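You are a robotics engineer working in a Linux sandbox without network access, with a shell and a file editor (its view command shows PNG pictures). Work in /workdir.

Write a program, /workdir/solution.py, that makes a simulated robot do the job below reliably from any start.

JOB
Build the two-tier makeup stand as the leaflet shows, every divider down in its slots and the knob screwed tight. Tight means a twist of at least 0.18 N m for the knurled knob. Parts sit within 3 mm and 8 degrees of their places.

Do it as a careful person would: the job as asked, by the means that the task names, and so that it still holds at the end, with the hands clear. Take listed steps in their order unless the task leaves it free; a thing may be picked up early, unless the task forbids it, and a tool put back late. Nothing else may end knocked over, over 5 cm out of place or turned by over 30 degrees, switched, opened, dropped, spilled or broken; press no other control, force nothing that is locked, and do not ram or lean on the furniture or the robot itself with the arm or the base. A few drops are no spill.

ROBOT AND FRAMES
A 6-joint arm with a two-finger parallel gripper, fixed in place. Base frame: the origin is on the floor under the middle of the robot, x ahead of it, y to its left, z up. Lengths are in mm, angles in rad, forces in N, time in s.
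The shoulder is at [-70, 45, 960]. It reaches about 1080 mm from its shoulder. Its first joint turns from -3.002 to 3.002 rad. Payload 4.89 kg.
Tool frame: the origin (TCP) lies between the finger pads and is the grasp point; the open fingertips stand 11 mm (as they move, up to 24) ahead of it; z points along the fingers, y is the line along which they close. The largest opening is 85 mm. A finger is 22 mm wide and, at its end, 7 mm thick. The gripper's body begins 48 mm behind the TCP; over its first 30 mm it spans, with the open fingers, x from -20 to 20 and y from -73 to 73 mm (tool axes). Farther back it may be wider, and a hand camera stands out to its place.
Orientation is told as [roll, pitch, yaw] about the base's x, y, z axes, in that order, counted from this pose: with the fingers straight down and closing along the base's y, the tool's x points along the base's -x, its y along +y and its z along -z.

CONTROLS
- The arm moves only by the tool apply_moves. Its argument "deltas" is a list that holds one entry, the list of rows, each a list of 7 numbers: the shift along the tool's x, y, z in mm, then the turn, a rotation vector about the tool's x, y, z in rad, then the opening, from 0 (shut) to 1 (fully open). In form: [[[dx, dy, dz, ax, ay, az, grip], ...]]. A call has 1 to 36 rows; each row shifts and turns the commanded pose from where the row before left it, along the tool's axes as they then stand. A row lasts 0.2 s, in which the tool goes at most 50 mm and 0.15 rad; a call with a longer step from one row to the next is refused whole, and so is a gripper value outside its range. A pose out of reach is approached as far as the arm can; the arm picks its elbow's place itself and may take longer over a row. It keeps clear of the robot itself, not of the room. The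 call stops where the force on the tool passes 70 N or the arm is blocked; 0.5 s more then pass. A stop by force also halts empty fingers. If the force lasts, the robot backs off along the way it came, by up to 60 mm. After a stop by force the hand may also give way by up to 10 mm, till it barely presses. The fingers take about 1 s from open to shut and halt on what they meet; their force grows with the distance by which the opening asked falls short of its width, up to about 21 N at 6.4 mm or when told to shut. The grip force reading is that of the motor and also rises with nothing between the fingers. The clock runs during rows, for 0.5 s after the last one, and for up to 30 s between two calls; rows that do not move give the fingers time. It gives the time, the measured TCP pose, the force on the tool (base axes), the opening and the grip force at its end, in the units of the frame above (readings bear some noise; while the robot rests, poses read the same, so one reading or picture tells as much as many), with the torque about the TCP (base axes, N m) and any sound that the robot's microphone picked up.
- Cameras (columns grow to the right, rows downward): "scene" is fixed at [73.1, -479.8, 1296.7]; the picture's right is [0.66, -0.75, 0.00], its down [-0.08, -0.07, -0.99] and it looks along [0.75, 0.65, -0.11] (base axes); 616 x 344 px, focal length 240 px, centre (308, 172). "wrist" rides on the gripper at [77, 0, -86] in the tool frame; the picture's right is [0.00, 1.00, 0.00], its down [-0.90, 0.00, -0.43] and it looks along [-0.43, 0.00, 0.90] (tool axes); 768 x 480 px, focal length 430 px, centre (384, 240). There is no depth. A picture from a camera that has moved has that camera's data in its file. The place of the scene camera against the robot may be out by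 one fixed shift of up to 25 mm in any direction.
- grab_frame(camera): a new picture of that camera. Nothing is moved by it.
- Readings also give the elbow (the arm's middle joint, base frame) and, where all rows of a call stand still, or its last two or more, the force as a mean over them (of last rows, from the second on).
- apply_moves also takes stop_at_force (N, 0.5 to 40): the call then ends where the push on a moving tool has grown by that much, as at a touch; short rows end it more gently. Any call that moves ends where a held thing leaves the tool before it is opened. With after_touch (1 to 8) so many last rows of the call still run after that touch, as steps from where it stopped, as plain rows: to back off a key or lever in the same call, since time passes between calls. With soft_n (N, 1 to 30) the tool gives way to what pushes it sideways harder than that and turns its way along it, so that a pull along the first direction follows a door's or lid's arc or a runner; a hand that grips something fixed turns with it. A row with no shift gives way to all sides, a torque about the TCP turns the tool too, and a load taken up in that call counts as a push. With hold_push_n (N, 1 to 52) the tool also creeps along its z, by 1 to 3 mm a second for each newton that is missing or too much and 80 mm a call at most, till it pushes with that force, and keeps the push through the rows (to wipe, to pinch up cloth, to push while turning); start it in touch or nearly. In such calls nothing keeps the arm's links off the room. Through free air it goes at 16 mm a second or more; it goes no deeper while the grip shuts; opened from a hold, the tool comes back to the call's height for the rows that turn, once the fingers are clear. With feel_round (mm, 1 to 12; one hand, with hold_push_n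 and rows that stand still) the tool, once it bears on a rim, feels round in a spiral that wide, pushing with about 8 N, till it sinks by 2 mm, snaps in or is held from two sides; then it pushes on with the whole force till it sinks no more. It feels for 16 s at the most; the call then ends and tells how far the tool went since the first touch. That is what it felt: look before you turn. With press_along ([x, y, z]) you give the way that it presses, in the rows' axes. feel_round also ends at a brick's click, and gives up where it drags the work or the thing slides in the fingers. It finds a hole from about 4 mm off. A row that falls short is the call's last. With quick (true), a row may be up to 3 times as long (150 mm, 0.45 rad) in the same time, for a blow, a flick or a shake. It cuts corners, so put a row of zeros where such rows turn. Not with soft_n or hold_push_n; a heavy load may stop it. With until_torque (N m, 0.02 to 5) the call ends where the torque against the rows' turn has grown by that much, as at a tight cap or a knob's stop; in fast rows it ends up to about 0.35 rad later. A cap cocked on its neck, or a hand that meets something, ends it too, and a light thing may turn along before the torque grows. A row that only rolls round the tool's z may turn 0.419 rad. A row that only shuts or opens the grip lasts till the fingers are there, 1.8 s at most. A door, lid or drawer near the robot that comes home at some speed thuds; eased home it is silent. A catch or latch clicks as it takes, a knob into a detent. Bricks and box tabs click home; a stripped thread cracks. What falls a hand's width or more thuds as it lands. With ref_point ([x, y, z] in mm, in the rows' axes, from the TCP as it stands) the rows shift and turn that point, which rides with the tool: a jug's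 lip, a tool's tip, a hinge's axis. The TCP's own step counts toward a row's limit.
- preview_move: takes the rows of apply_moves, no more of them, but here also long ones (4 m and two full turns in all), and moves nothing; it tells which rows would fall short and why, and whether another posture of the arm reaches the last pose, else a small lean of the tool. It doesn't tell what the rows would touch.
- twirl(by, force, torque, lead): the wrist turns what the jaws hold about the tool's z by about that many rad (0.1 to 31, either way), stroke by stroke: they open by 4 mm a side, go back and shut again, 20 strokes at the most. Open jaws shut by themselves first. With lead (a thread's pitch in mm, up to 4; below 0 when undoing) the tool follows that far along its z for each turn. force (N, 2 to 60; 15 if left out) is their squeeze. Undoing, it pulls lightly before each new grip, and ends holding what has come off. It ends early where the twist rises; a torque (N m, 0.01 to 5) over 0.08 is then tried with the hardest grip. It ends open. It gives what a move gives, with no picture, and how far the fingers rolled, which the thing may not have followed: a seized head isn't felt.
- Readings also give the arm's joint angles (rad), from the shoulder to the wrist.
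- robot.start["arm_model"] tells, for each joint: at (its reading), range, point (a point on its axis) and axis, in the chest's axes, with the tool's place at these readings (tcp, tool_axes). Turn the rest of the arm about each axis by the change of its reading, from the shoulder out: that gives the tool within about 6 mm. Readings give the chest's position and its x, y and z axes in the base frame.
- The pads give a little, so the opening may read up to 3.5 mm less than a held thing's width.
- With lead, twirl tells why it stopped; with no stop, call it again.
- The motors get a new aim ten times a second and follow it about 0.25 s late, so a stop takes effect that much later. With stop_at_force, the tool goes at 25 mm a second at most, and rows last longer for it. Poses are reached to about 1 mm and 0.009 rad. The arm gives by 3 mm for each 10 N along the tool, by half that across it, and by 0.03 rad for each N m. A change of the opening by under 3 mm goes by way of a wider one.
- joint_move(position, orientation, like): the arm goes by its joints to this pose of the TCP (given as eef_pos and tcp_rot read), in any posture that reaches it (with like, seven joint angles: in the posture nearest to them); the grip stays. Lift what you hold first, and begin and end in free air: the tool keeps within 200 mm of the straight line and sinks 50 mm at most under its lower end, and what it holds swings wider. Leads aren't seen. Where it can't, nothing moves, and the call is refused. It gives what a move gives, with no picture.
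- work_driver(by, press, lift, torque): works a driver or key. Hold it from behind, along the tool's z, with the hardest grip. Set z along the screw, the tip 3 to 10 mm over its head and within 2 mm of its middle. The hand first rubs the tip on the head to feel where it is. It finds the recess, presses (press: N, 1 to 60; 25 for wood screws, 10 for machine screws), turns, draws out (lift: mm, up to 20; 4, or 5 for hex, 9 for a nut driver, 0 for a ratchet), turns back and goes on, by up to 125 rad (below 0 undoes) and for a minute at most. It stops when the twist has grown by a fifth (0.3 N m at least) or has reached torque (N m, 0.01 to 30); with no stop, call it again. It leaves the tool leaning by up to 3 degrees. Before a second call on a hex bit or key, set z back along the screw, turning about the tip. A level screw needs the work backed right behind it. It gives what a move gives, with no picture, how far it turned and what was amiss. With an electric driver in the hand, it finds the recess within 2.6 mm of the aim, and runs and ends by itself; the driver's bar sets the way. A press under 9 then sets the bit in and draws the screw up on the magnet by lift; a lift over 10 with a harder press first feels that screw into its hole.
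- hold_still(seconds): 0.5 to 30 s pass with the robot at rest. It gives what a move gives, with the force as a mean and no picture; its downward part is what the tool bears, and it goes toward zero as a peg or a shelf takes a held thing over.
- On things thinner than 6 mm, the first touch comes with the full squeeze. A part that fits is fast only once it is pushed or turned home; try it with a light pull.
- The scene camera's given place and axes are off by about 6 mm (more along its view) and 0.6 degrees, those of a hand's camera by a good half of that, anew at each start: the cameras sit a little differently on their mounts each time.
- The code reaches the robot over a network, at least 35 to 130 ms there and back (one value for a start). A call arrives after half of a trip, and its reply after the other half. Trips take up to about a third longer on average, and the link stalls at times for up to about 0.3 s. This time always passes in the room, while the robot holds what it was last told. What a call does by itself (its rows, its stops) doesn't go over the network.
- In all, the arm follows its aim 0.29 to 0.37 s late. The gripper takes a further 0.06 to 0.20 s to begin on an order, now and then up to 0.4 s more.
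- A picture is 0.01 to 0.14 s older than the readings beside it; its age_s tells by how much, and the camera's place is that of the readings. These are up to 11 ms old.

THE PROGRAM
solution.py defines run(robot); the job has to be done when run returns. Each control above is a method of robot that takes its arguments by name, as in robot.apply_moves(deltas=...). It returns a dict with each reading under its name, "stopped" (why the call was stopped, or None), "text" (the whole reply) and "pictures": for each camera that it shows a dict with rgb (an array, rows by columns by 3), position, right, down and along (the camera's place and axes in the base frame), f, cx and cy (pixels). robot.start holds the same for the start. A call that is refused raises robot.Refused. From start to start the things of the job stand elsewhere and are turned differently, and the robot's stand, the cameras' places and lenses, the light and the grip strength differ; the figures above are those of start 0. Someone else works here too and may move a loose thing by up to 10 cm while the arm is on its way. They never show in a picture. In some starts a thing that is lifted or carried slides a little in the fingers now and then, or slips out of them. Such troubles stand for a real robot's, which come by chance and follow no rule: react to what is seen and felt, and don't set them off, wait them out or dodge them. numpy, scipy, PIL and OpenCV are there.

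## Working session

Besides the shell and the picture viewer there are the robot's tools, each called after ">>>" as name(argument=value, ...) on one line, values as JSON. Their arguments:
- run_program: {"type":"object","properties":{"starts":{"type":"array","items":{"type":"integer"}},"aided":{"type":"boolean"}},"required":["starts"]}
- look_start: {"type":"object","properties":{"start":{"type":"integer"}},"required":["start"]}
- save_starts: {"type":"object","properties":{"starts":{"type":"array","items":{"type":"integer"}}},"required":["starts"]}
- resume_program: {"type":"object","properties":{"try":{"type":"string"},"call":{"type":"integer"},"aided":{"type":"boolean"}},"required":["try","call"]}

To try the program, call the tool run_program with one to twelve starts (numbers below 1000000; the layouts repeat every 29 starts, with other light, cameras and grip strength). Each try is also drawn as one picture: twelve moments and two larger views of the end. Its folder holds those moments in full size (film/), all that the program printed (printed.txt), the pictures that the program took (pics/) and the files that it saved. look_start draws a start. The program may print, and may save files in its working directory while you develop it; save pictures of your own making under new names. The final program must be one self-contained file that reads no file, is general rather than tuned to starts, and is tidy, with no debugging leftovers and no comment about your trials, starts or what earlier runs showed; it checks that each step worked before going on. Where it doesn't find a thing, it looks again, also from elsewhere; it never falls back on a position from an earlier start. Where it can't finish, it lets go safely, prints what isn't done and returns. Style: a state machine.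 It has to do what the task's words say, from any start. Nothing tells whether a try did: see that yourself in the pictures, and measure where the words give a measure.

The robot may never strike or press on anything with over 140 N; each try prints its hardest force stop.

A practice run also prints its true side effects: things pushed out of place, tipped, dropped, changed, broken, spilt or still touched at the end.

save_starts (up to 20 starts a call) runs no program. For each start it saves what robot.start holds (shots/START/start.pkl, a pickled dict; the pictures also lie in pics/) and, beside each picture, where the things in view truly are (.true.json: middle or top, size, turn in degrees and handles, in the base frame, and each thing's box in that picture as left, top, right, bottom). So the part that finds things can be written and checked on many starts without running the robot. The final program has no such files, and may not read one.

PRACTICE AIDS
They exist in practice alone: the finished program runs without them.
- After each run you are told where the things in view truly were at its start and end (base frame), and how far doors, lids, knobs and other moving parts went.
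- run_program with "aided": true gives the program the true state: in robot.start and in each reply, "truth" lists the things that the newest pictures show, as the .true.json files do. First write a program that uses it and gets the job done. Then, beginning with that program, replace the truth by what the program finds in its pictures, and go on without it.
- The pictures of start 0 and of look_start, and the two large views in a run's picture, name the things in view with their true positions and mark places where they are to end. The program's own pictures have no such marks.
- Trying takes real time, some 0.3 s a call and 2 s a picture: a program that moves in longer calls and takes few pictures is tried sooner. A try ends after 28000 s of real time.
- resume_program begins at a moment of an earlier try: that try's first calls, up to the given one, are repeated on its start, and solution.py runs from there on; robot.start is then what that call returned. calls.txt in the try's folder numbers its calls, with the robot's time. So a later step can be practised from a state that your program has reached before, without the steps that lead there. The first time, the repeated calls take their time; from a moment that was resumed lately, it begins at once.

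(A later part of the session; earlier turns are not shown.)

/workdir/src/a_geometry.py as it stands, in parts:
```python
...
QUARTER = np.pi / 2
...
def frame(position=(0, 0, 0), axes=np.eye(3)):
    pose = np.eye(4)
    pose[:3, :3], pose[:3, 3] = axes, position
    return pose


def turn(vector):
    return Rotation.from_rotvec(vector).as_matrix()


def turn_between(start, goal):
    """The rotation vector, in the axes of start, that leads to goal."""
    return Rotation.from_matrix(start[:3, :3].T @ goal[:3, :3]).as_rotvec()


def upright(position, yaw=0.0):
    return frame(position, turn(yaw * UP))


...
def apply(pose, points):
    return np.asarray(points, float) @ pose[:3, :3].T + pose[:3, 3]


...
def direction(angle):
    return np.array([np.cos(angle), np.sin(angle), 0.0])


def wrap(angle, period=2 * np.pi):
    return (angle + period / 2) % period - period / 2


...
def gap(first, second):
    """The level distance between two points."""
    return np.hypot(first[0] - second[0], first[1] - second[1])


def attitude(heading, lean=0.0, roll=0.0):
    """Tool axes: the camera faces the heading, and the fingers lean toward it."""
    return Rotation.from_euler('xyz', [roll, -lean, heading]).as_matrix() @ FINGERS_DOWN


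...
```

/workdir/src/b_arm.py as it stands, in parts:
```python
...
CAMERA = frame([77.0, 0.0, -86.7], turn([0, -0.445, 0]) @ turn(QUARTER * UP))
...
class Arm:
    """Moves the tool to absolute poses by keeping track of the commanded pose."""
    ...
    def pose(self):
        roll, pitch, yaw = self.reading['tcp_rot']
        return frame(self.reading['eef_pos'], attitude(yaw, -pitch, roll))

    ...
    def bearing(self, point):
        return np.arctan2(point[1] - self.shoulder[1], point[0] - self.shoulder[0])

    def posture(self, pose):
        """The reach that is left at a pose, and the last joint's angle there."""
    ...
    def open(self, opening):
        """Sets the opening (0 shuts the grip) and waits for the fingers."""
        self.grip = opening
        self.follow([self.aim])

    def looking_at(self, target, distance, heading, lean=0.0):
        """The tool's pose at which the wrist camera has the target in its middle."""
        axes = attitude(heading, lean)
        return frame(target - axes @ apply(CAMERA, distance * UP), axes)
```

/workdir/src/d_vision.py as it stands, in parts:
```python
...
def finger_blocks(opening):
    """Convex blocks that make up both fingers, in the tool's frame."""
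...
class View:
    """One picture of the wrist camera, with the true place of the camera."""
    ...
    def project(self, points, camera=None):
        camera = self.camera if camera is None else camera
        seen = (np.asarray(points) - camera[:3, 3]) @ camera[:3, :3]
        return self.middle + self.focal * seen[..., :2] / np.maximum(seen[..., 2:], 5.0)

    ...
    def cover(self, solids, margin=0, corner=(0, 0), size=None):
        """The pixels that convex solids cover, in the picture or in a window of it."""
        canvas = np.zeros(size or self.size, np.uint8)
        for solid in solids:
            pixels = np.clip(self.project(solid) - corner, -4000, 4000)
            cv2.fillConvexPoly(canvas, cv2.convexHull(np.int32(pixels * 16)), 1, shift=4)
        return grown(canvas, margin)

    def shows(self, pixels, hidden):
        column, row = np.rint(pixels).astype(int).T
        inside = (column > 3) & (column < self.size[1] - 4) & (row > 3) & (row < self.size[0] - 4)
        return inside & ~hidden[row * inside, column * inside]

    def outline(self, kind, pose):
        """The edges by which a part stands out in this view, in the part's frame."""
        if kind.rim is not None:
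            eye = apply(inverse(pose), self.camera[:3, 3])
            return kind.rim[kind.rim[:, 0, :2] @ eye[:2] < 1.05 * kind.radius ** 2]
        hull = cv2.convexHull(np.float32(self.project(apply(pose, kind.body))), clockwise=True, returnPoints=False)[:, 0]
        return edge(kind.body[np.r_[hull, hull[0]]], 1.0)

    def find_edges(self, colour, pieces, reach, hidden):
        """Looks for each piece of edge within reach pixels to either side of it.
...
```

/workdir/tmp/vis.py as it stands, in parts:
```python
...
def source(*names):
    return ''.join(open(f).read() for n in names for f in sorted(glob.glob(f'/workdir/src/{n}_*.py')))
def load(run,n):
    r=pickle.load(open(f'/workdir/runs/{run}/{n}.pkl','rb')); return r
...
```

View /workdir/tmp/a.png

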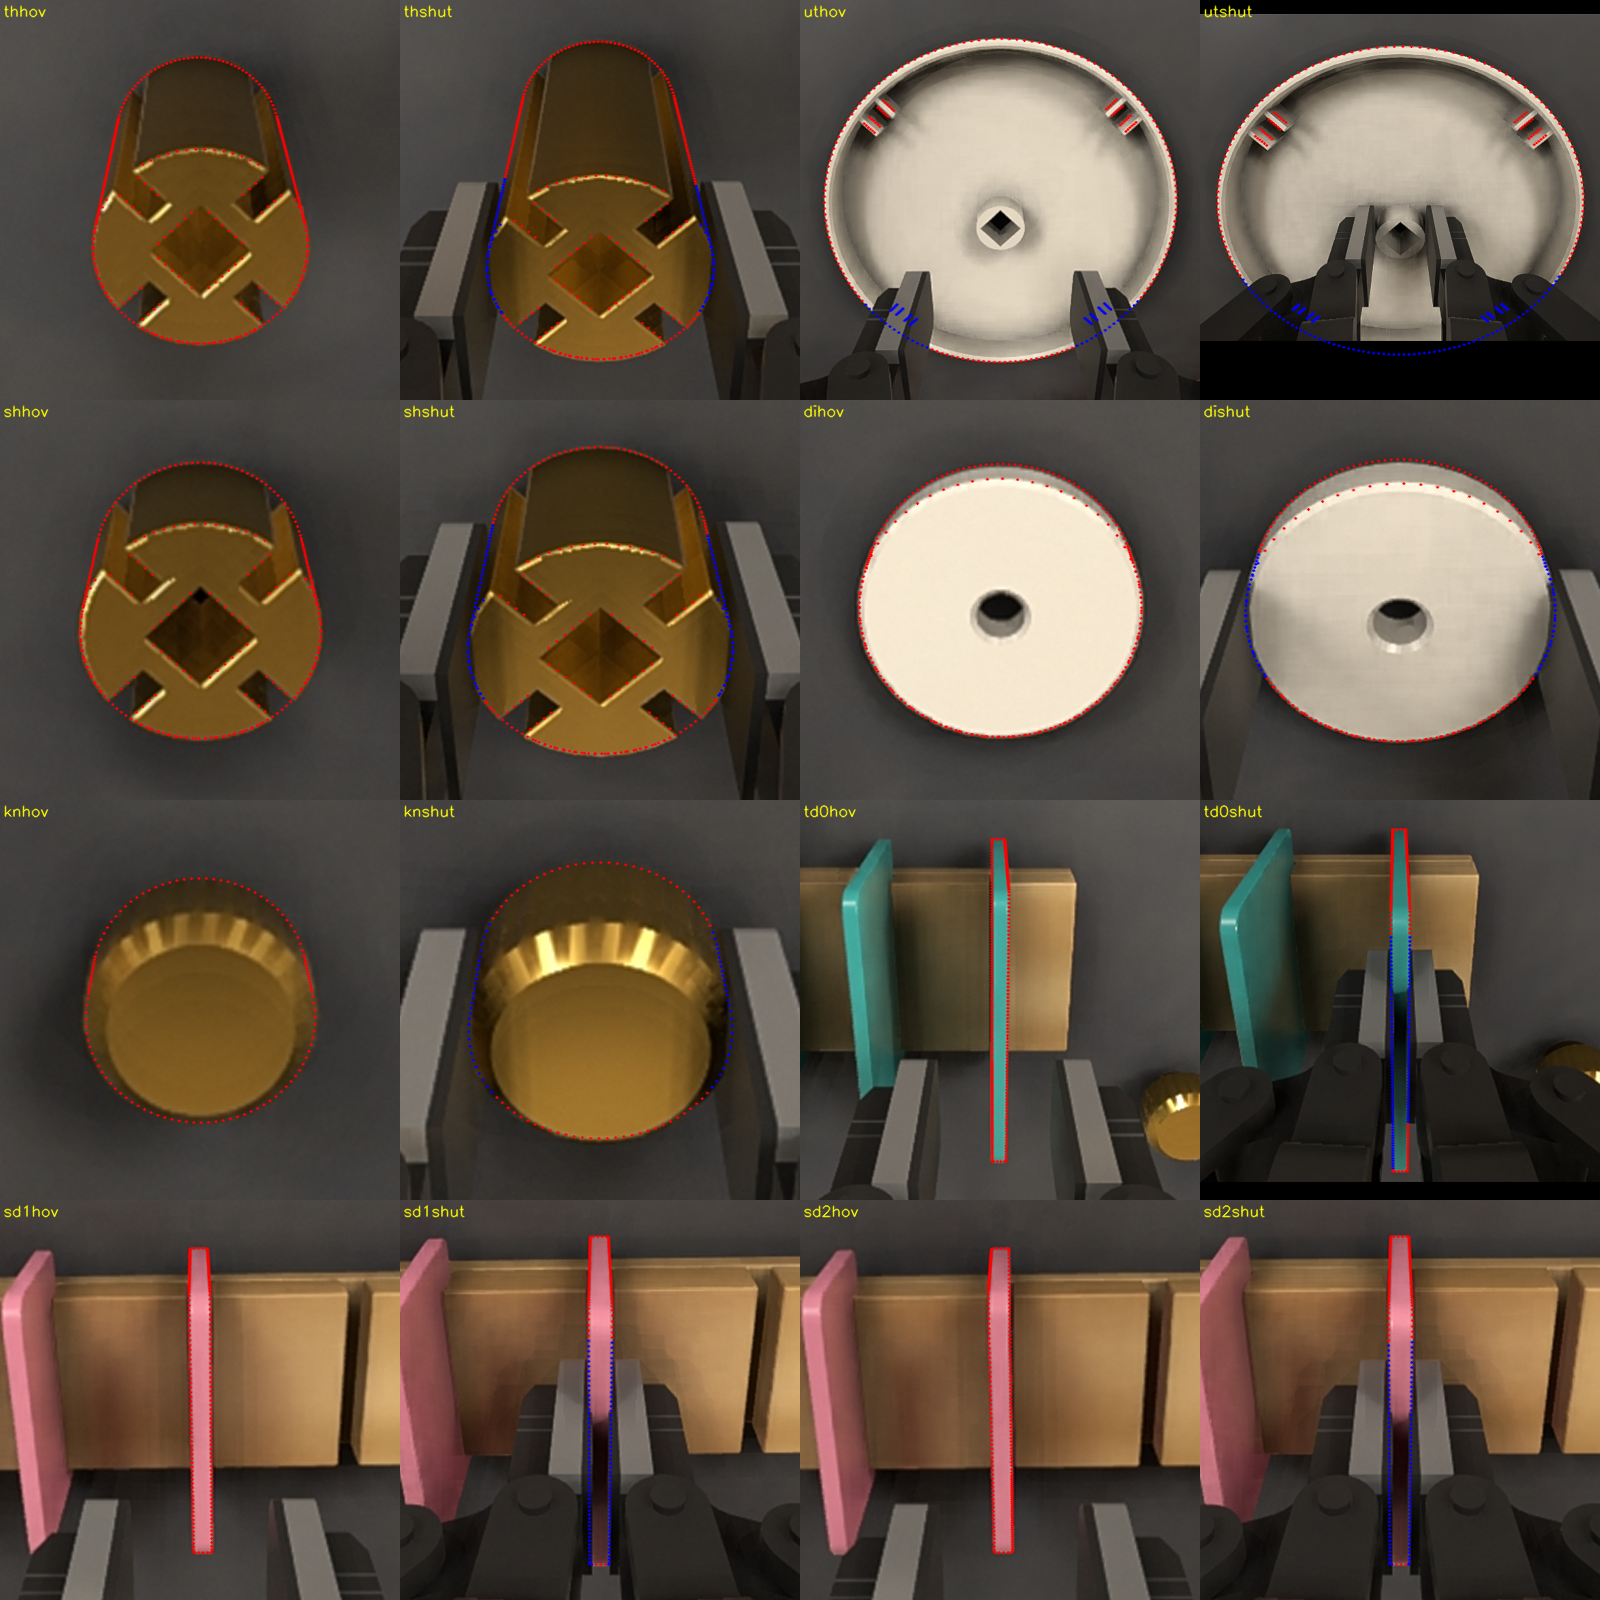

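```bash
cd /workdir/tmp && cat > t5.py <<'EOF'
from vis import *
from scipy.optimize import least_squares
exec(source('a','b','c','d'))
M=pickle.load(open('mounts.pkl','rb'))
runs=list(M); OBS=[]; objs={}
for ri,run in enumerate(runs):
    names=['cal%d'%i for i in range(5)]
    if run[:3]=='015':
        if run[-2:]!='82': names+=['sur%d'%i for i in range(4)]
        names+=['upper_tier','short_hub','tall_hub','top_disc']
    else: names+=['th_hov','th_open','th_far','th_pre','th_in','hub0','hub1','td0_pre','td0_in','td1_pre','td1_seat','td2_seat','td3_seat','ut_hov','ut_open']
    for n in names:
        if not os.path.exists(f'/workdir/runs/{run}/{n}.pkl'): continue
        r=load(run,n); v=View(r['pictures']['wrist'],M[run],r['state']['opening'])
        for ki,(k,tn) in enumerate(((BASE,'stand base'),(TIER,'upper tier'))):
            t=[t for t in r['truth'] if t['name']==tn]
            if not t: continue
            p0=upright([*t[0]['centre'][:2],TABLE]); q,sh=v.fit(k,p0,[3,3,1,0,0,0],v.fingers,marks=False)
            if sh<0.8: continue
            key=(ri,ki,tuple(np.round(np.array(t[0]['centre'][:2])/1)))
            key=next((o for o in objs if o[:2]==key[:2] and gap(o[2],key[2])<1.5),key); objs.setdefault(key,len(objs))
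            pc=v.outline(k,q); px,nm,vis,f=v.find_edges('white',apply(q,pc),2,v.fingers)
            if f.sum()<50: continue
            u=pc.mean(1)[f][:,:2]; u/=np.linalg.norm(u,axis=1,keepdims=True)
            v.tints=v.masks=None
            OBS.append((ri,ki,objs[key],v,u[::3],px[f][::3],nm[f][::3],n))
print(len(OBS),len(objs))
nR=len(runs); nO=len(objs)
x0=np.r_[97,772,75,758,0,0,np.concatenate([np.r_[M[r][:3,3],turn_between(np.eye(4),M[r])*1e3] for r in runs]),np.concatenate([o[2] for o in objs])]
def res(x,split=False):
    out=[]; ms=[frame(x[6+6*i:9+6*i],turn(x[9+6*i:12+6*i]*1e-3)) for i in range(nR)]
    for ri,ki,oi,v,u,px,nm,n in OBS:
        c=x[6+6*nR+2*oi:][:2]; P=np.c_[c+x[2*ki]*u,np.full(len(u),x[2*ki+1])]
        uv=v.project(P,v.given@ms[ri]); uv=v.middle+(uv-v.middle)*(1+x[5]*1e-3)
        out.append(((uv-px)*nm).sum(1)+x[4])
    return out if split else np.concatenate(out)
for free in ([0,1,2,3],[0,1,2,3,4],[0,1,2,3,4,5]):
    idx=np.r_[free,6:len(x0)]; x=x0.copy()
    for it in range(4):
        r=res(x); J=np.array([(res(x+1e-3*np.eye(len(x))[i])-r)/1e-3 for i in idx]).T if it==0 else J
        w=1/(1+(r/.4)**2); H=J.T@(J*w[:,None])+1e-6*np.eye(len(idx)); x[idx]-=np.linalg.solve(H,J.T@(w*r))
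    print(x[:6],np.sqrt(np.diag(np.linalg.inv(H)))[:len(free)]*.6,np.median(abs(res(x))))
    d=(x-x0)[6:6+6*nR].reshape(-1,6); print(' mount change mean',d.mean(0),'sd',d.std(0), 'mean mount',x[6:6+6*nR].reshape(-1,6).mean(0))
print([(o[7],o[1],round(float(np.median(r)),2),round(float(np.median(abs(r))),2)) for o,r in zip(OBS,res(x,True)) if runs[o[0]]=='011_start13'])
EOF
python3 t5.py
```

```text
Traceback (most recent call last):
  File "/workdir/tmp/t5.py", line 18, in <module>
    p0=upright([*t[0]['centre'][:2],TABLE]); q,sh=v.fit(k,p0,[3,3,1,0,0,0],v.fingers,marks=False)
                                                  ~~~~~^^^^^^^^^^^^^^^^^^^^^^^^^^^^^^^^^^^^^^^^^^
  File "<string>", line 466, in fit
  File "<string>", line 426, in find_edges
TypeError: 'NoneType' object is not subscriptable
```

```bash
cd /workdir/tmp && sed -i '/v.tints=v.masks=None/d' t5.py && sed -i 's/^print(len(OBS),len(objs))/for o in OBS: o[3].tints=o[3].masks=None\nprint(len(OBS),len(objs))/' t5.py && python3 t5.py
```

```text
173 30
[ 97.1  771.92  75.11 757.94   0.     0.  ] [0.02 0.06 0.03 0.1 ] 0.157030145216843
 mount change mean [-0.12 -0.85 -0.2  -2.71  0.45 -0.94] sd [0.57 0.41 0.09 1.29 2.1  4.  ] mean mount [ 0.35  0.38  0.01 -0.59 -0.29  1.66]
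[ 96.87 771.75  74.84 757.87   0.32   0.  ] [0.04 0.06 0.05 0.1  0.05] 0.15377258762313872
 mount change mean [-0.09 -1.    0.02 -3.14  0.37 -0.94] sd [0.57 0.38 0.09 1.19 2.1  4.02] mean mount [ 0.38  0.24  0.23 -1.02 -0.36  1.66]
[ 96.84 771.74  74.8  757.88   0.37  -0.27] [0.06 0.06 0.07 0.11 0.08 0.43] 0.15367391964458682
 mount change mean [-0.09 -1.01  0.12 -3.17  0.37 -0.94] sd [0.57 0.38 0.09 1.18 2.1  4.02] mean mount [ 0.38  0.23  0.32 -1.05 -0.36  1.66]
[('cal0', 0, -0.02, 0.27), ('cal1', 0, 0.05, 0.18), ('cal2', 0, 0.19, 0.22), ('cal3', 0, 0.07, 0.13), ('cal4', 0, -0.07, 0.09), ('th_far', 0, -0.09, 0.23), ('th_pre', 0, 0.11, 0.29), ('th_in', 0, -0.41, 0.41), ('hub0', 0, 0.07, 0.16), ('hub1', 0, -0.0, 0.16), ('td0_pre', 0, 0.12, 0.16), ('td0_in', 0, -0.25, 0.43), ('td1_pre', 0, -0.1, 0.15), ('td1_seat', 0, -0.04, 0.28), ('td2_seat', 0, -0.01, 0.14), ('td3_seat', 0, -0.27, 0.39), ('ut_hov', 1, 0.1, 0.22), ('ut_open', 1, 0.04, 0.32)]
```

```bash
cd /workdir/tmp && cat > t6.py <<'EOF'
from vis import *
exec(source('a','b','c','d'))
rng=np.random.default_rng(0)
class V(View):
    def __init__(s,tool):
        s.tool=tool; s.given=s.camera=tool@CAMERA; s.focal=430; s.middle=np.array([383.5,239.5]); s.size=(480,768)
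        s.fingers=s.cover([apply(tool,b) for b in finger_blocks(85)],3)
def test(views):
    base=upright([0,0,740]); Js=[];Ns=[]
    for h,l,d,side,fw in views:
        v=V(Arm.looking_at(None,np.array([0,0,780.])+side*direction(h+QUARTER)+fw*direction(h),d,h,l))
        pc=v.outline(BASE,base); P=apply(base,pc); e=v.project(P); al=e[:,1]-e[:,0]; nm=al[:,::-1]*[-1,1]; nm/=np.linalg.norm(nm,axis=1,keepdims=True)
        ok=v.shows(e.mean(1),v.fingers); P=P.mean(1)[ok]; nm=nm[ok]
        f=lambda x:(v.project(P+np.r_[x[6:8],0],v.given@frame(x[:3],turn(x[3:6]*1e-3)))*nm).sum(1)+x[8]
        J=np.array([f(1e-3*u)-f(np.zeros(9)) for u in np.eye(9)]).T/1e-3; Js.append(J); print('(z%d n%d)'%(v.tool[2,3],ok.sum()),end=' ')
    J=np.vstack(Js); H=np.linalg.inv(J.T@J+np.diag([0]*8+[10])); C=H*0.2**2*4
    for Jv in Js:
        G=H@Jv.T@Jv[:,:6]; C+=G@np.diag([.1**2]*3+[.4**2]*3)@G.T
    print('\n   ',np.sqrt(np.diag(C)))
test([(0,0,250,0,0),(1.7,0,250,0,0),(-1.7,0,250,0,0),(0,.4,290,0,0),(0,-.4,250,0,0)])
test([(0,0,440,190,0),(0,0,440,-190,0),(1.7,0,235,0,0),(-1.7,0,235,0,0),(0,.3,280,0,0),(0,-.4,240,0,0)])
test([(1.6,-.2,460,190,0),(-1.6,-.2,460,190,0),(1.7,0,235,0,0),(-1.7,0,235,0,0),(0,.3,280,0,0),(0,-.4,240,0,0)])
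test([(1.6,-.3,460,190,0),(-1.6,-.3,460,-190,0),(1.7,0,235,0,0),(-1.7,0,235,0,0),(0,.3,280,0,0),(0,-.4,240,0,0),(0,0,235,0,0)])
test([(1.6,-.3,460,190,0),(-1.6,-.3,460,190,0),(0,-.3,460,-190,0),(1.7,0,235,0,0),(-1.7,0,235,0,0),(0,.3,280,0,0),(0,-.4,240,0,0),(0,0,235,0,0)])
test([(1.6,0,460,190,0),(-1.6,0,460,190,0),(0,0,460,-190,0),(1.7,0,235,0,0),(-1.7,0,235,0,0),(0,.3,280,0,0),(0,-.4,240,0,0),(0,0,235,0,0)])
test([(1.6,0,460,190,0),(-1.6,0,460,190,0),(0,0,460,-190,0),(1.7,0,235,0,0),(-1.7,0,235,0,0),(0,0,235,0,0)])
test([(2.2,0,500,200,0),(-2.2,0,500,200,0),(0,0,500,-200,0),(2.2,0,235,0,0),(-2.2,0,235,0,0),(0,0,235,0,0)])
EOF
python3 t6.py
```

```text
(z918 n161) (z918 n160) (z918 n160) (z922 n117) (z919 n179) 
    [1.22 0.44 0.49 1.51 4.57 7.05 0.09 0.09 0.31]
(z1090 n98) (z1090 n98) (z905 n179) (z905 n179) (z925 n121) (z909 n177) 
    [0.22 0.29 0.2  0.92 0.66 0.84 0.09 0.09 0.13]
(z1125 n102) (z1125 n101) (z905 n179) (z905 n179) (z925 n121) (z909 n177) 
    [0.22 0.43 0.18 1.44 0.63 1.73 0.08 0.08 0.11]
(z1129 n104) (z1129 n104) (z905 n179) (z905 n179) (z925 n121) (z909 n177) (z905 n179) 
    [0.21 0.26 0.17 0.78 0.58 0.93 0.08 0.08 0.11]
(z1129 n104) (z1129 n104) (z1129 n103) (z905 n179) (z905 n179) (z925 n121) (z909 n177) (z905 n179) 
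    [0.18 0.24 0.14 0.7  0.49 0.77 0.08 0.07 0.09]
(z1108 n97) (z1108 n98) (z1108 n98) (z905 n179) (z905 n179) (z925 n121) (z909 n177) (z905 n179) 
    [0.19 0.23 0.17 0.7  0.51 0.77 0.08 0.08 0.1 ]
(z1108 n97) (z1108 n98) (z1108 n98) (z905 n179) (z905 n179) (z905 n179) 
    [0.2  0.24 0.11 0.7  0.52 0.77 0.08 0.08 0.05]
(z1144 n98) (z1144 n97) (z1144 n98) (z905 n179) (z905 n179) (z905 n179) 
    [0.19 0.23 0.11 0.64 0.49 0.81 0.08 0.08 0.06]
```

```bash
cd /workdir/tmp && cat >> vis.py <<'EOF'
def layouts():
    import json
    out={}
    for n in range(29):
        d=f'/workdir/shots/{n}'; s=pickle.load(open(d+'/start.pkl','rb')); T={}
        for f in glob.glob(d+'/pics/*.true.json')+glob.glob(d+'/*.true.json'):
            D={}
            for t in json.load(open(f))['things']: D.setdefault(t['name'],[]).append(t)
            for k,v in D.items():
                if len(v)>len(T.get(k,[])): T[k]=v
        out[n]=(s,T)
    return out
class Fake:
    def __init__(s,start): s.start=start
EOF
cat > t7.py <<'EOF'
from vis import *
exec(source('a','b','c','d'))
for n,(s,T) in layouts().items():
    arm=Arm(Fake(s)); line='%2d sh%s b0 %3.0f:'%(n,np.round(arm.shoulder).astype(int),np.degrees(arm.bearing(arm.pose[:3,3])))
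    for k,z in (('stand base',930),('tall hub',812),('short hub',775),('upper tier',770),('top disc',762),('knurled knob',770),('tall divider',812),('short divider',790)):
        if k not in T: line+=' %s?'%k[:7]; continue
        t=max(T[k],key=lambda t:gap(t['centre'],arm.shoulder)); c=np.array(t['centre']); b=arm.bearing(c); h=b
        if 'divider' in k: h=b+wrap(np.radians(t['yaw'])-b,np.pi)
        l=next((l for l in np.arange(0,1.2,.02) if arm.posture(frame([c[0],c[1],z+45*(k!='stand base')],attitude(h,l)))[0]>6),9)
        line+=' %4.0f/%3.0f%s'%(gap(c,arm.shoulder),np.degrees(b),'*%2.0f'%np.degrees(l) if l else '   ')
    print(line)
EOF
python3 t7.py
```

```text
 0 sh[ 60   0 960] b0  88:  719/ 52     854/ 45     641/ 34     707/ 24     687/ 66     845/ 61     910/ 66* 1 short d?
 1 sh[ 60   0 960] b0  47:  768/ 50     596/ 68     562/ 56     661/ 28     635/ 74     915/ 63     785/ 74     852/ 29   
 2 sh[ 60   0 960] b0  79:  641/ 67     800/ 62     553/ 48     611/ 33     852/ 89     639/ 90     928/ 82* 6  813/ 45   
 3 sh[ 60   0 960] b0  52:  789/ 56     661/ 46     503/ 67     724/ 30     614/ 57     923/ 65* 2  748/ 82     858/ 41   
 4 sh[ 60   0 960] b0  34:  798/ 53     800/ 73     722/ 71     703/ 32     819/ 85     775/ 68     901/ 72     883/ 34   
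 5 sh[ 60   0 960] b0  17:  775/ 47     956/ 59*11  636/ 36     758/ 21     748/ 79     639/ 50     868/ 69     876/ 30   
 6 sh[ 60   0 960] b0  57:  796/ 51     672/ 76     833/ 37     693/ 24     902/ 84    knurled?  925/ 69* 5  906/ 40   
 7 sh[ 60   0 960] b0  67:  700/ 57     742/ 75     645/ 42     654/ 28     958/ 71*10  599/ 68     887/ 77     850/ 40   
 8 sh[ 60   0 960] b0  11:  732/ 59     590/ 45     559/ 64     704/ 23     651/ 79     608/ 72     937/ 76*10  811/ 38   
 9 sh[ 60   0 960] b0  22:  852/ 46     678/ 53     765/ 26     786/ 15     762/ 74     998/ 64*21  883/ 69     913/ 26* 1
10 sh[ 60   0 960] b0  69:  618/ 46     638/ 68     774/ 31     584/ 22     667/ 75     659/ 60     787/ 70     836/ 19   
11 sh[ 60   0 960] b0  74:  678/ 56     792/ 73     715/ 75     674/ 29     810/ 65    knurled?  865/ 85    short d?
12 sh[ 60   0 960] b0 -21:  685/-13     702/ 16     503/-22     751/-40     804/  9     449/ 11     619/ 16     892/-33   
13 sh[ 60   0 960] b0  43:  708/ 51     497/ 51     552/ 60     650/ 22     789/ 66     734/ 82     664/ 77     797/ 26   
14 sh[ 60   0 960] b0  51:  804/ 56     904/ 85     710/ 73     669/ 39     755/ 83     802/ 92     969/ 73*34  935/ 38* 8
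15 sh[ 60   0 960] b0  70:  772/ 52     635/ 61     597/ 38     689/ 27     885/ 83     952/ 65* 9  864/ 69     917/ 31* 1
16 sh[ 60   0 960] b0  60:  735/ 46     642/ 64     558/ 49     697/ 19     688/ 72     886/ 66     793/ 71     864/ 25   
17 sh[ 60   0 960] b0  38:  787/ 51     624/ 74     604/ 29     654/ 18     598/ 57     803/ 88     832/ 78     816/ 29   
18 sh[ 60   0 960] b0  49:  616/ 49     838/ 53     833/ 21     651/ 29     849/ 58     640/ 65     846/ 72     853/ 34   
19 sh[ 60   0 960] b0  21:  772/ 56     674/ 78     773/ 71     707/ 33     612/ 68     768/ 82     900/ 80     862/ 36   
20 sh[ 60   0 960] b0  14:  872/ 46     969/ 75*15  756/ 59     793/ 25    1015/ 60*26  771/ 63     917/ 59* 2  903/ 29   
21 sh[ 60   0 960] b0  92:  692/ 45     669/ 60     749/ 30     777/ 18     662/ 69    knurled?  923/ 67* 3 short d?
22 sh[ 60   0 960] b0  65:  767/ 61     660/ 85     511/ 61     716/ 27     856/ 91     932/ 86* 5  807/ 85     817/ 41   
23 sh[ 60   0 960] b0  71:  758/ 53     781/ 75     656/ 68     722/ 23     817/ 65     848/ 83     995/ 74*39  851/ 29   
24 sh[ 60   0 960] b0  35:  720/ 43     867/ 56     586/ 33     717/ 13     965/ 72*13  619/ 59     779/ 74     857/ 31   
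25 sh[ 60   0 960] b0  59:  825/ 58     774/ 83     602/ 36     732/ 21     681/ 63     682/ 73     899/ 79     856/ 39   
26 sh[ 60   0 960] b0  68:  676/ 57     551/ 70     524/ 56     717/ 30     843/ 58     620/ 77     801/ 70     886/ 41   
27 sh[ 60   0 960] b0  96:  704/ 54     841/ 68     769/ 40     633/ 27     942/ 76* 7  602/ 73     767/ 75     820/ 27   
28 sh[ 60   0 960] b0  41:  733/ 58     724/ 73     661/ 80     648/ 37     913/ 81     599/ 69     836/ 87     835/ 34   
```

```bash
cd /workdir && grep -rh -A14 "twirl\|strokes" runs/012*/log.txt runs/012*/printed.txt runs/013*/log.txt 2>/dev/null | cut -c1-260 | head -60; ls runs runs/015_start60/pics | head -70 | tr '\n' ' '; cat runs/015_start60/pics/*001*wrist*.json | head -c 600
```

```text
strokes: 3
      truth knurled knob [([504.0, 551.0, 892.0], -165, 0)]
      truth stand base [([504.0, 551.0, 811.0], 124, 0)]
clock: 631.2
eef_pos: [503.7, 551.6, 911.1]
tcp_rot: [0.002, 0.004, 0.077]
ft_force: [-0.5, 0.4, 0.5]
mean force: [-0.22, 0.12, 0.04]
moment: [0.03, 0.01, 0.02]
opening: 44.7
grasp_force: 0.0
joint angles: [0.702, 0.592, 0.0, 1.398, 1.988, 1.567, 0.625]
elbow: [237.5, 159.0, 1315.5]
chest position: [-0.2, 0.0, 960.0]
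chest axes: [[1.0, 0.0, 0.0], [0.0, 1.0, 0.0], [0.0, 0.0, 1.0]]
--
strokes: 4
      truth knurled knob [([504.0, 551.0, 891.0], -148, 0)]
      truth stand base [([504.0, 551.0, 811.0], 124, 0)]
clock: 682.7
eef_pos: [504.2, 551.4, 909.2]
tcp_rot: [0.005, 0.009, 0.646]
ft_force: [0.2, 0.7, -0.4]
mean force: [0.11, -0.15, -0.09]
moment: [0.0, 0.0, 0.02]
opening: 44.7
grasp_force: 0.1
joint angles: [0.7, 0.597, 0.0, 1.393, 1.983, 1.566, 0.054]
elbow: [238.1, 158.0, 1311.5]
chest position: [-0.2, 0.0, 960.0]
chest axes: [[1.0, 0.0, 0.0], [0.0, 1.0, 0.0], [0.0, 0.0, 1.0]]
--
strokes: 6
      truth knurled knob [([504.0, 551.0, 889.0], -116, 0)]
      truth stand base [([504.0, 551.0, 811.0], 124, 0)]
clock: 756.3
eef_pos: [504.2, 551.5, 908.6]
tcp_rot: [0.002, 0.01, 0.284]
ft_force: [1.0, 0.8, -0.1]
mean force: [0.17, 0.18, 0.03]
moment: [-0.02, -0.04, 0.0]
opening: 44.7
grasp_force: 0.1
joint angles: [0.7, 0.597, 0.0, 1.393, 1.983, 1.566, 0.417]
elbow: [239.5, 156.2, 1311.0]
chest position: [-0.2, 0.0, 960.0]
chest axes: [[1.0, 0.0, 0.0], [0.0, 1.0, 0.0], [0.0, 0.0, 1.0]]
--
strokes: 8
stopped: the twist at the wrist rose to the torque asked for
      truth knurled knob [([504.0, 551.0, 885.0], -30, 0)]
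      truth stand base [([504.0, 551.0, 811.0], 124, 0)]
--
strokes: 2
stopped: the twist at the wrist rose to the torque asked for [-34, 124, 33, 34]
0.4 , 1310.4]
chest position: [-0.2, 0.0, 960.0]
chest axes: [[1.0, 0.0, 0.0], [0.0, 1.0, 0.0], [0.0, 0.0, 1.0]]
fingers rolled: 0.0
strokes: 2
runs: 002_start1 004_start1 005_start2 006_start2 007_start2 008_start10 008_start17 008_start2 009_start10 009_start17 010_start10 011_start10 011_start13 011_start26 012_start13 013_start13 014_start11 014_start16 014_start18 014_start19 014_start21 014_start23 014_start26 014_start28 014_start3 014_start55 014_start7 014_start8 015_start60 015_start63 015_start67 015_start70 015_start72 015_start78 015_start79 015_start80 015_start81 015_start82 015_start83 015_start85  runs/015_start60/pics: 000_scene.json 000_scene.png 000_wrist.json 000_wrist.png 002_wrist.json 002_wrist.png 005_wrist.json 005_wrist.png 007_wrist.json 007_wrist.png 009_wrist.json 009_wrist.png 012_wrist.json 012_wrist.png 014_wrist.json 014_wrist.png 017_wrist.json 017_wrist.png 019_wrist.json 019_wrist.png 022_wrist.json 022_wrist.png 024_wrist.json 024_wrist.png 027_wrist.json 027_wrist.png 029_wrist.json cat: 'runs/015_start60/pics/*001*wrist*.json': No such file or directory
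```

```bash
cd /workdir && grep -E "over|try|mid|seat|floor| in " runs/011_start13/log.txt | cut -c1-200 | head -40
```

```text
every row is in reach
47 over [504.   551.   954.92] err [ 0.6  -0.2  -0.42] F [0.1, 0.24, -1.03] M [0.04, -0.03, 0.0] w 37.1 33.9 None []
61 th in [504.   551.   831.92] err [0.1  0.6  2.28] F [-0.5, 0.9, 1.3] M [0.0, -0.09, 0.01] w 37.1 34.2 stopped in row 27: the force on the tool changed by as much as was asked; the commanded pose no
62 th seat [504. 551. 829.] err [0.1 0.7 5.2] F [0.4, 0.9, -1.4] M [-0.04, 0.02, 0.02] w 37.1 33.8 stopped in row 4: the force on the tool changed by as much as was asked; the commanded pose now lies 
seat 764.2831867860838
95 over [481.35 584.58 884.39] err [ 1.15  0.22 -0.49] F [0.01, 0.05, -0.18] M [0.02, -0.01, 0.0] w 4.1 31.0 None []
   try -1.5 lat -1.91 -> -1.50 rad 0.71 z -3.19 [-1.77, 0.77, 0.76] [0.02, 0.11, -0.02]
102  [482.18 585.14 879.39] err [-0.28  0.66  0.91] F [0.1, 0.9, 0.4] M [-0.01, 0.0, -0.05] w 4.1 31.0 stopped in row 6: the force on the tool changed by as much as was asked; the commanded pose now l
   try -1 lat -1.16 -> -1.14 rad 0.71 z -2.09 [0.1, 0.9, 0.4] [-0.01, 0.0, -0.05]
   try -0.5 lat -1.36 -> -1.22 rad 0.65 z -2.09 [-0.22, 0.26, 0.25] [0.02, 0.04, 0.0]
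   try 0 lat -0.03 -> -0.05 rad 0.35 z -1.39 [0.25, 0.21, -0.16] [0.0, 0.03, 0.0]
   try 0.5 lat -0.16 -> 0.64 rad 0.58 z -1.89 [-0.34, 1.0, 1.15] [0.01, -0.02, 0.0]
   try 1 lat 0.58 -> 0.75 rad 0.41 z -1.59 [-0.2, 0.22, 0.31] [-0.02, -0.01, 0.0]
122  [480.11 583.74 879.39] err [0.09 0.66 1.61] F [-0.55, 1.37, 2.85] M [0.04, 0.0, -0.02] w 4.1 30.8 stopped in row 7: the force on the tool changed by as much as was asked; the commanded pose now l
   try 1.5 lat 1.61 -> 1.05 rad 0.50 z -1.39 [-0.55, 1.37, 2.85] [0.04, 0.0, -0.02]
127  [481.35 584.58 879.39] err [0.05 0.72 1.61] F [-1.52, 1.24, 1.2] M [0.04, 0.02, 0.02] w 4.1 30.8 stopped in row 7: the force on the tool changed by as much as was asked; the commanded pose now li
   try 0 lat -0.61 -> -0.44 rad 0.57 z -1.39 [-1.52, 1.24, 1.2] [0.04, 0.02, 0.02]
   try 0.5 lat -0.11 -> -0.36 rad 0.63 z -3.59 [-0.78, 0.85, -0.15] [0.06, 0.07, 0.01]
134 mid [480.94 584.3  838.39] err [-0.14  1.2   0.51] F [-0.06, -0.17, -0.36] M [0.02, 0.02, -0.01] w 4.1 30.8 None []
137 seat [480.94 584.3  817.39] err [0.06 0.9  6.01] F [-0.9, 0.8, 2.0] M [0.09, 0.06, -0.01] w 4.1 31.1 stopped in row 13: the force on the tool changed by as much as was asked; the commanded pose no
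floor 759.0128063066331
164 over [470.42 528.35 884.39] err [-0.42  0.75  0.41] F [0.06, 0.15, 0.01] M [-0.05, 0.02, 0.02] w 3.9 30.1 None []
166  [470.42 528.35 879.39] err [ 0.18 -0.05  2.71] F [0.7, -0.7, -0.7] M [-0.01, 0.01, -0.01] w 3.9 31.0 stopped in row 4: the force on the tool changed by as much as was asked; the commanded pose no
   try 0 lat 0.69 -> -0.14 rad -0.12 z -0.29 [0.7, -0.7, -0.7] [-0.01, 0.01, -0.01]
169  [470.14 528.77 879.39] err [0.36 0.13 2.91] F [-0.3, -0.3, 0.0] M [-0.02, 0.01, -0.02] w 3.9 31.0 stopped in row 4: the force on the tool changed by as much as was asked; the commanded pose now l
   try 0.5 lat 0.55 -> 0.41 rad -0.37 z -0.09 [-0.3, -0.3, 0.0] [-0.02, 0.01, -0.02]
173  [470.7  527.94 879.39] err [0.2  0.36 3.21] F [-0.4, 0.0, 0.0] M [-0.01, 0.05, -0.01] w 3.9 30.4 stopped in row 5: the force on the tool changed by as much as was asked; the commanded pose now li
   try -0.5 lat -0.53 -> -0.31 rad -0.37 z 0.21 [-0.4, 0.0, 0.0] [-0.01, 0.05, -0.01]
176  [469.86 529.18 879.39] err [0.94 0.12 3.91] F [-0.2, 0.3, 0.7] M [0.02, 0.0, 0.03] w 3.9 30.9 stopped in row 3: the force on the tool changed by as much as was asked; the commanded pose now lies 
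   try 1 lat 0.66 -> 0.58 rad -0.84 z 0.91 [-0.2, 0.3, 0.7] [0.02, 0.0, 0.03]
180  [470.98 527.52 879.39] err [-0.38 -0.42  2.11] F [-0.2, 0.4, -0.2] M [0.0, -0.01, 0.04] w 3.9 31.2 stopped in row 5: the force on the tool changed by as much as was asked; the commanded pose now 
   try -1 lat -1.08 -> -1.14 rad 0.55 z -0.89 [-0.2, 0.4, -0.2] [0.0, -0.01, 0.04]
184  [470.42 528.35 879.39] err [-0.62  0.05  2.01] F [-1.0, -0.2, 0.4] M [-0.01, 0.02, 0.0] w 3.9 30.7 stopped in row 6: the force on the tool changed by as much as was asked; the commanded pose now 
   try 0 lat 0.60 -> 0.39 rad 0.49 z -0.99 [-1.0, -0.2, 0.4] [-0.01, 0.02, 0.0]
   try 0.5 lat 1.39 -> 1.05 rad 0.40 z -3.49 [-0.08, -0.52, 0.27] [-0.05, -0.02, 0.04]
191 mid [470.14 528.77 838.39] err [-0.34  0.53  0.01] F [-2.08, -2.9, 0.96] M [-0.14, 0.1, -0.06] w 3.9 31.5 None []
194 seat [470.14 528.77 817.39] err [-0.44  0.13  8.41] F [0.1, -0.4, 1.1] M [-0.03, 0.06, 0.01] w 3.9 30.5 stopped in row 12: the force on the tool changed by as much as was asked; the commanded pose
floor 761.4128063066331
221 over [526.65 517.42 884.39] err [ 0.05  0.08 -0.79] F [-0.18, -0.03, -0.58] M [-0.04, 0.03, 0.0] w 3.9 30.9 None []
   try 0 lat -0.09 -> 0.27 rad -1.12 z -3.29 [0.01, 0.33, -0.02] [0.0, 0.01, 0.0]
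```

```bash
cd /workdir && grep -h "commanded pose now" runs/011_start13/log.txt | sed 's/.*stopped in/stopped in/' | head -5; python3 -c "
import pickle
r=pickle.load(open('runs/011_start13/th_in.pkl','rb'))['state'];print({k:v for k,v in r.items() if k not in('truth','pictures')})"; cat runs/015_start60/pics/002_wrist.json; head -5 runs/015_start60/calls.txt | cut -c1-200
```

```text
stopped in row 27: the force on the tool changed by as much as was asked; the commanded pose now lies on the row's line, as far along as the tool got"]
stopped in row 4: the force on the tool changed by as much as was asked; the commanded pose now lies on the row's line, as far along as the tool got"]
stopped in row 6: the force on the tool changed by as much as was asked; the commanded pose now lies on the row's line, as far along as the tool got"]
stopped in row 7: the force on the tool changed by as much as was asked; the commanded pose now lies on the row's line, as far along as the tool got"]
stopped in row 7: the force on the tool changed by as much as was asked; the commanded pose now lies on the row's line, as far along as the tool got"]
{'stopped': "stopped in row 27: the force on the tool changed by as much as was asked; the commanded pose now lies on the row's line, as far along as the tool got", 'text': "clock: 60.8\neef_pos: [504.1, 551.6, 834.2]\ntcp_rot: [0.0, -0.002, 1.379]\nft_force: [-0.5, 0.9, 1.3]\nmoment: [0.0, -0.09, 0.01]\nopening: 37.1\ngrasp_force: 34.2\njoint angles: [0.702, 0.679, 0.0, 1.471, 2.152, 1.569, -0.677]\nelbow: [258.0, 175.1, 1293.7]\njoints allow a turn about the tool's z of: [3.665, -2.269]\nchest position: [-0.2, 0.0, 960.0]\nchest axes: [[1.0, 0.0, 0.0], [0.0, 1.0, 0.0], [0.0, 0.0, 1.0]]\nstopped in row 27: the force on the tool changed by as much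 as was asked; the commanded pose now lies on the row's line, as far along as the tool got", 'clock': 60.8, 'eef_pos': [504.1, 551.6, 834.2], 'tcp_rot': [0.0, -0.002, 1.379], 'ft_force': [-0.5, 0.9, 1.3], 'moment': [0.0, -0.09, 0.01], 'opening': 37.1, 'grasp_force': 34.2, 'joint angles': [0.702, 0.679, 0.0, 1.471, 2.152, 1.569, -0.677], 'elbow': [258.0, 175.1, 1293.7], "joints allow a turn about the tool's z of": [3.665, -2.269], 'chest position': [-0.2, 0.0, 960.0], 'chest axes': [[1.0, 0.0, 0.0], [0.0, 1.0, 0.0], [0.0, 0.0, 1.0]], 'stopped in row 27': "the force on the tool changed by as much as was asked; the commanded pose now lies on the row's line, as far along as the tool got"}
{"position": [-71.2, 544.0, 1190.7], "right": [-0.9728, -0.2316, -0.004], "down": [-0.2221, 0.9279, 0.2992], "along": [-0.0655, 0.292, -0.9542], "f": 430.1, "cx": 384.0, "cy": 240.0, "age_s": 0.032}1 3.9 s apply_moves
2 4.0 s grab_frame
3 6.2 s apply_moves
4 6.3 s grab_frame
5 8.6 s apply_moves
```

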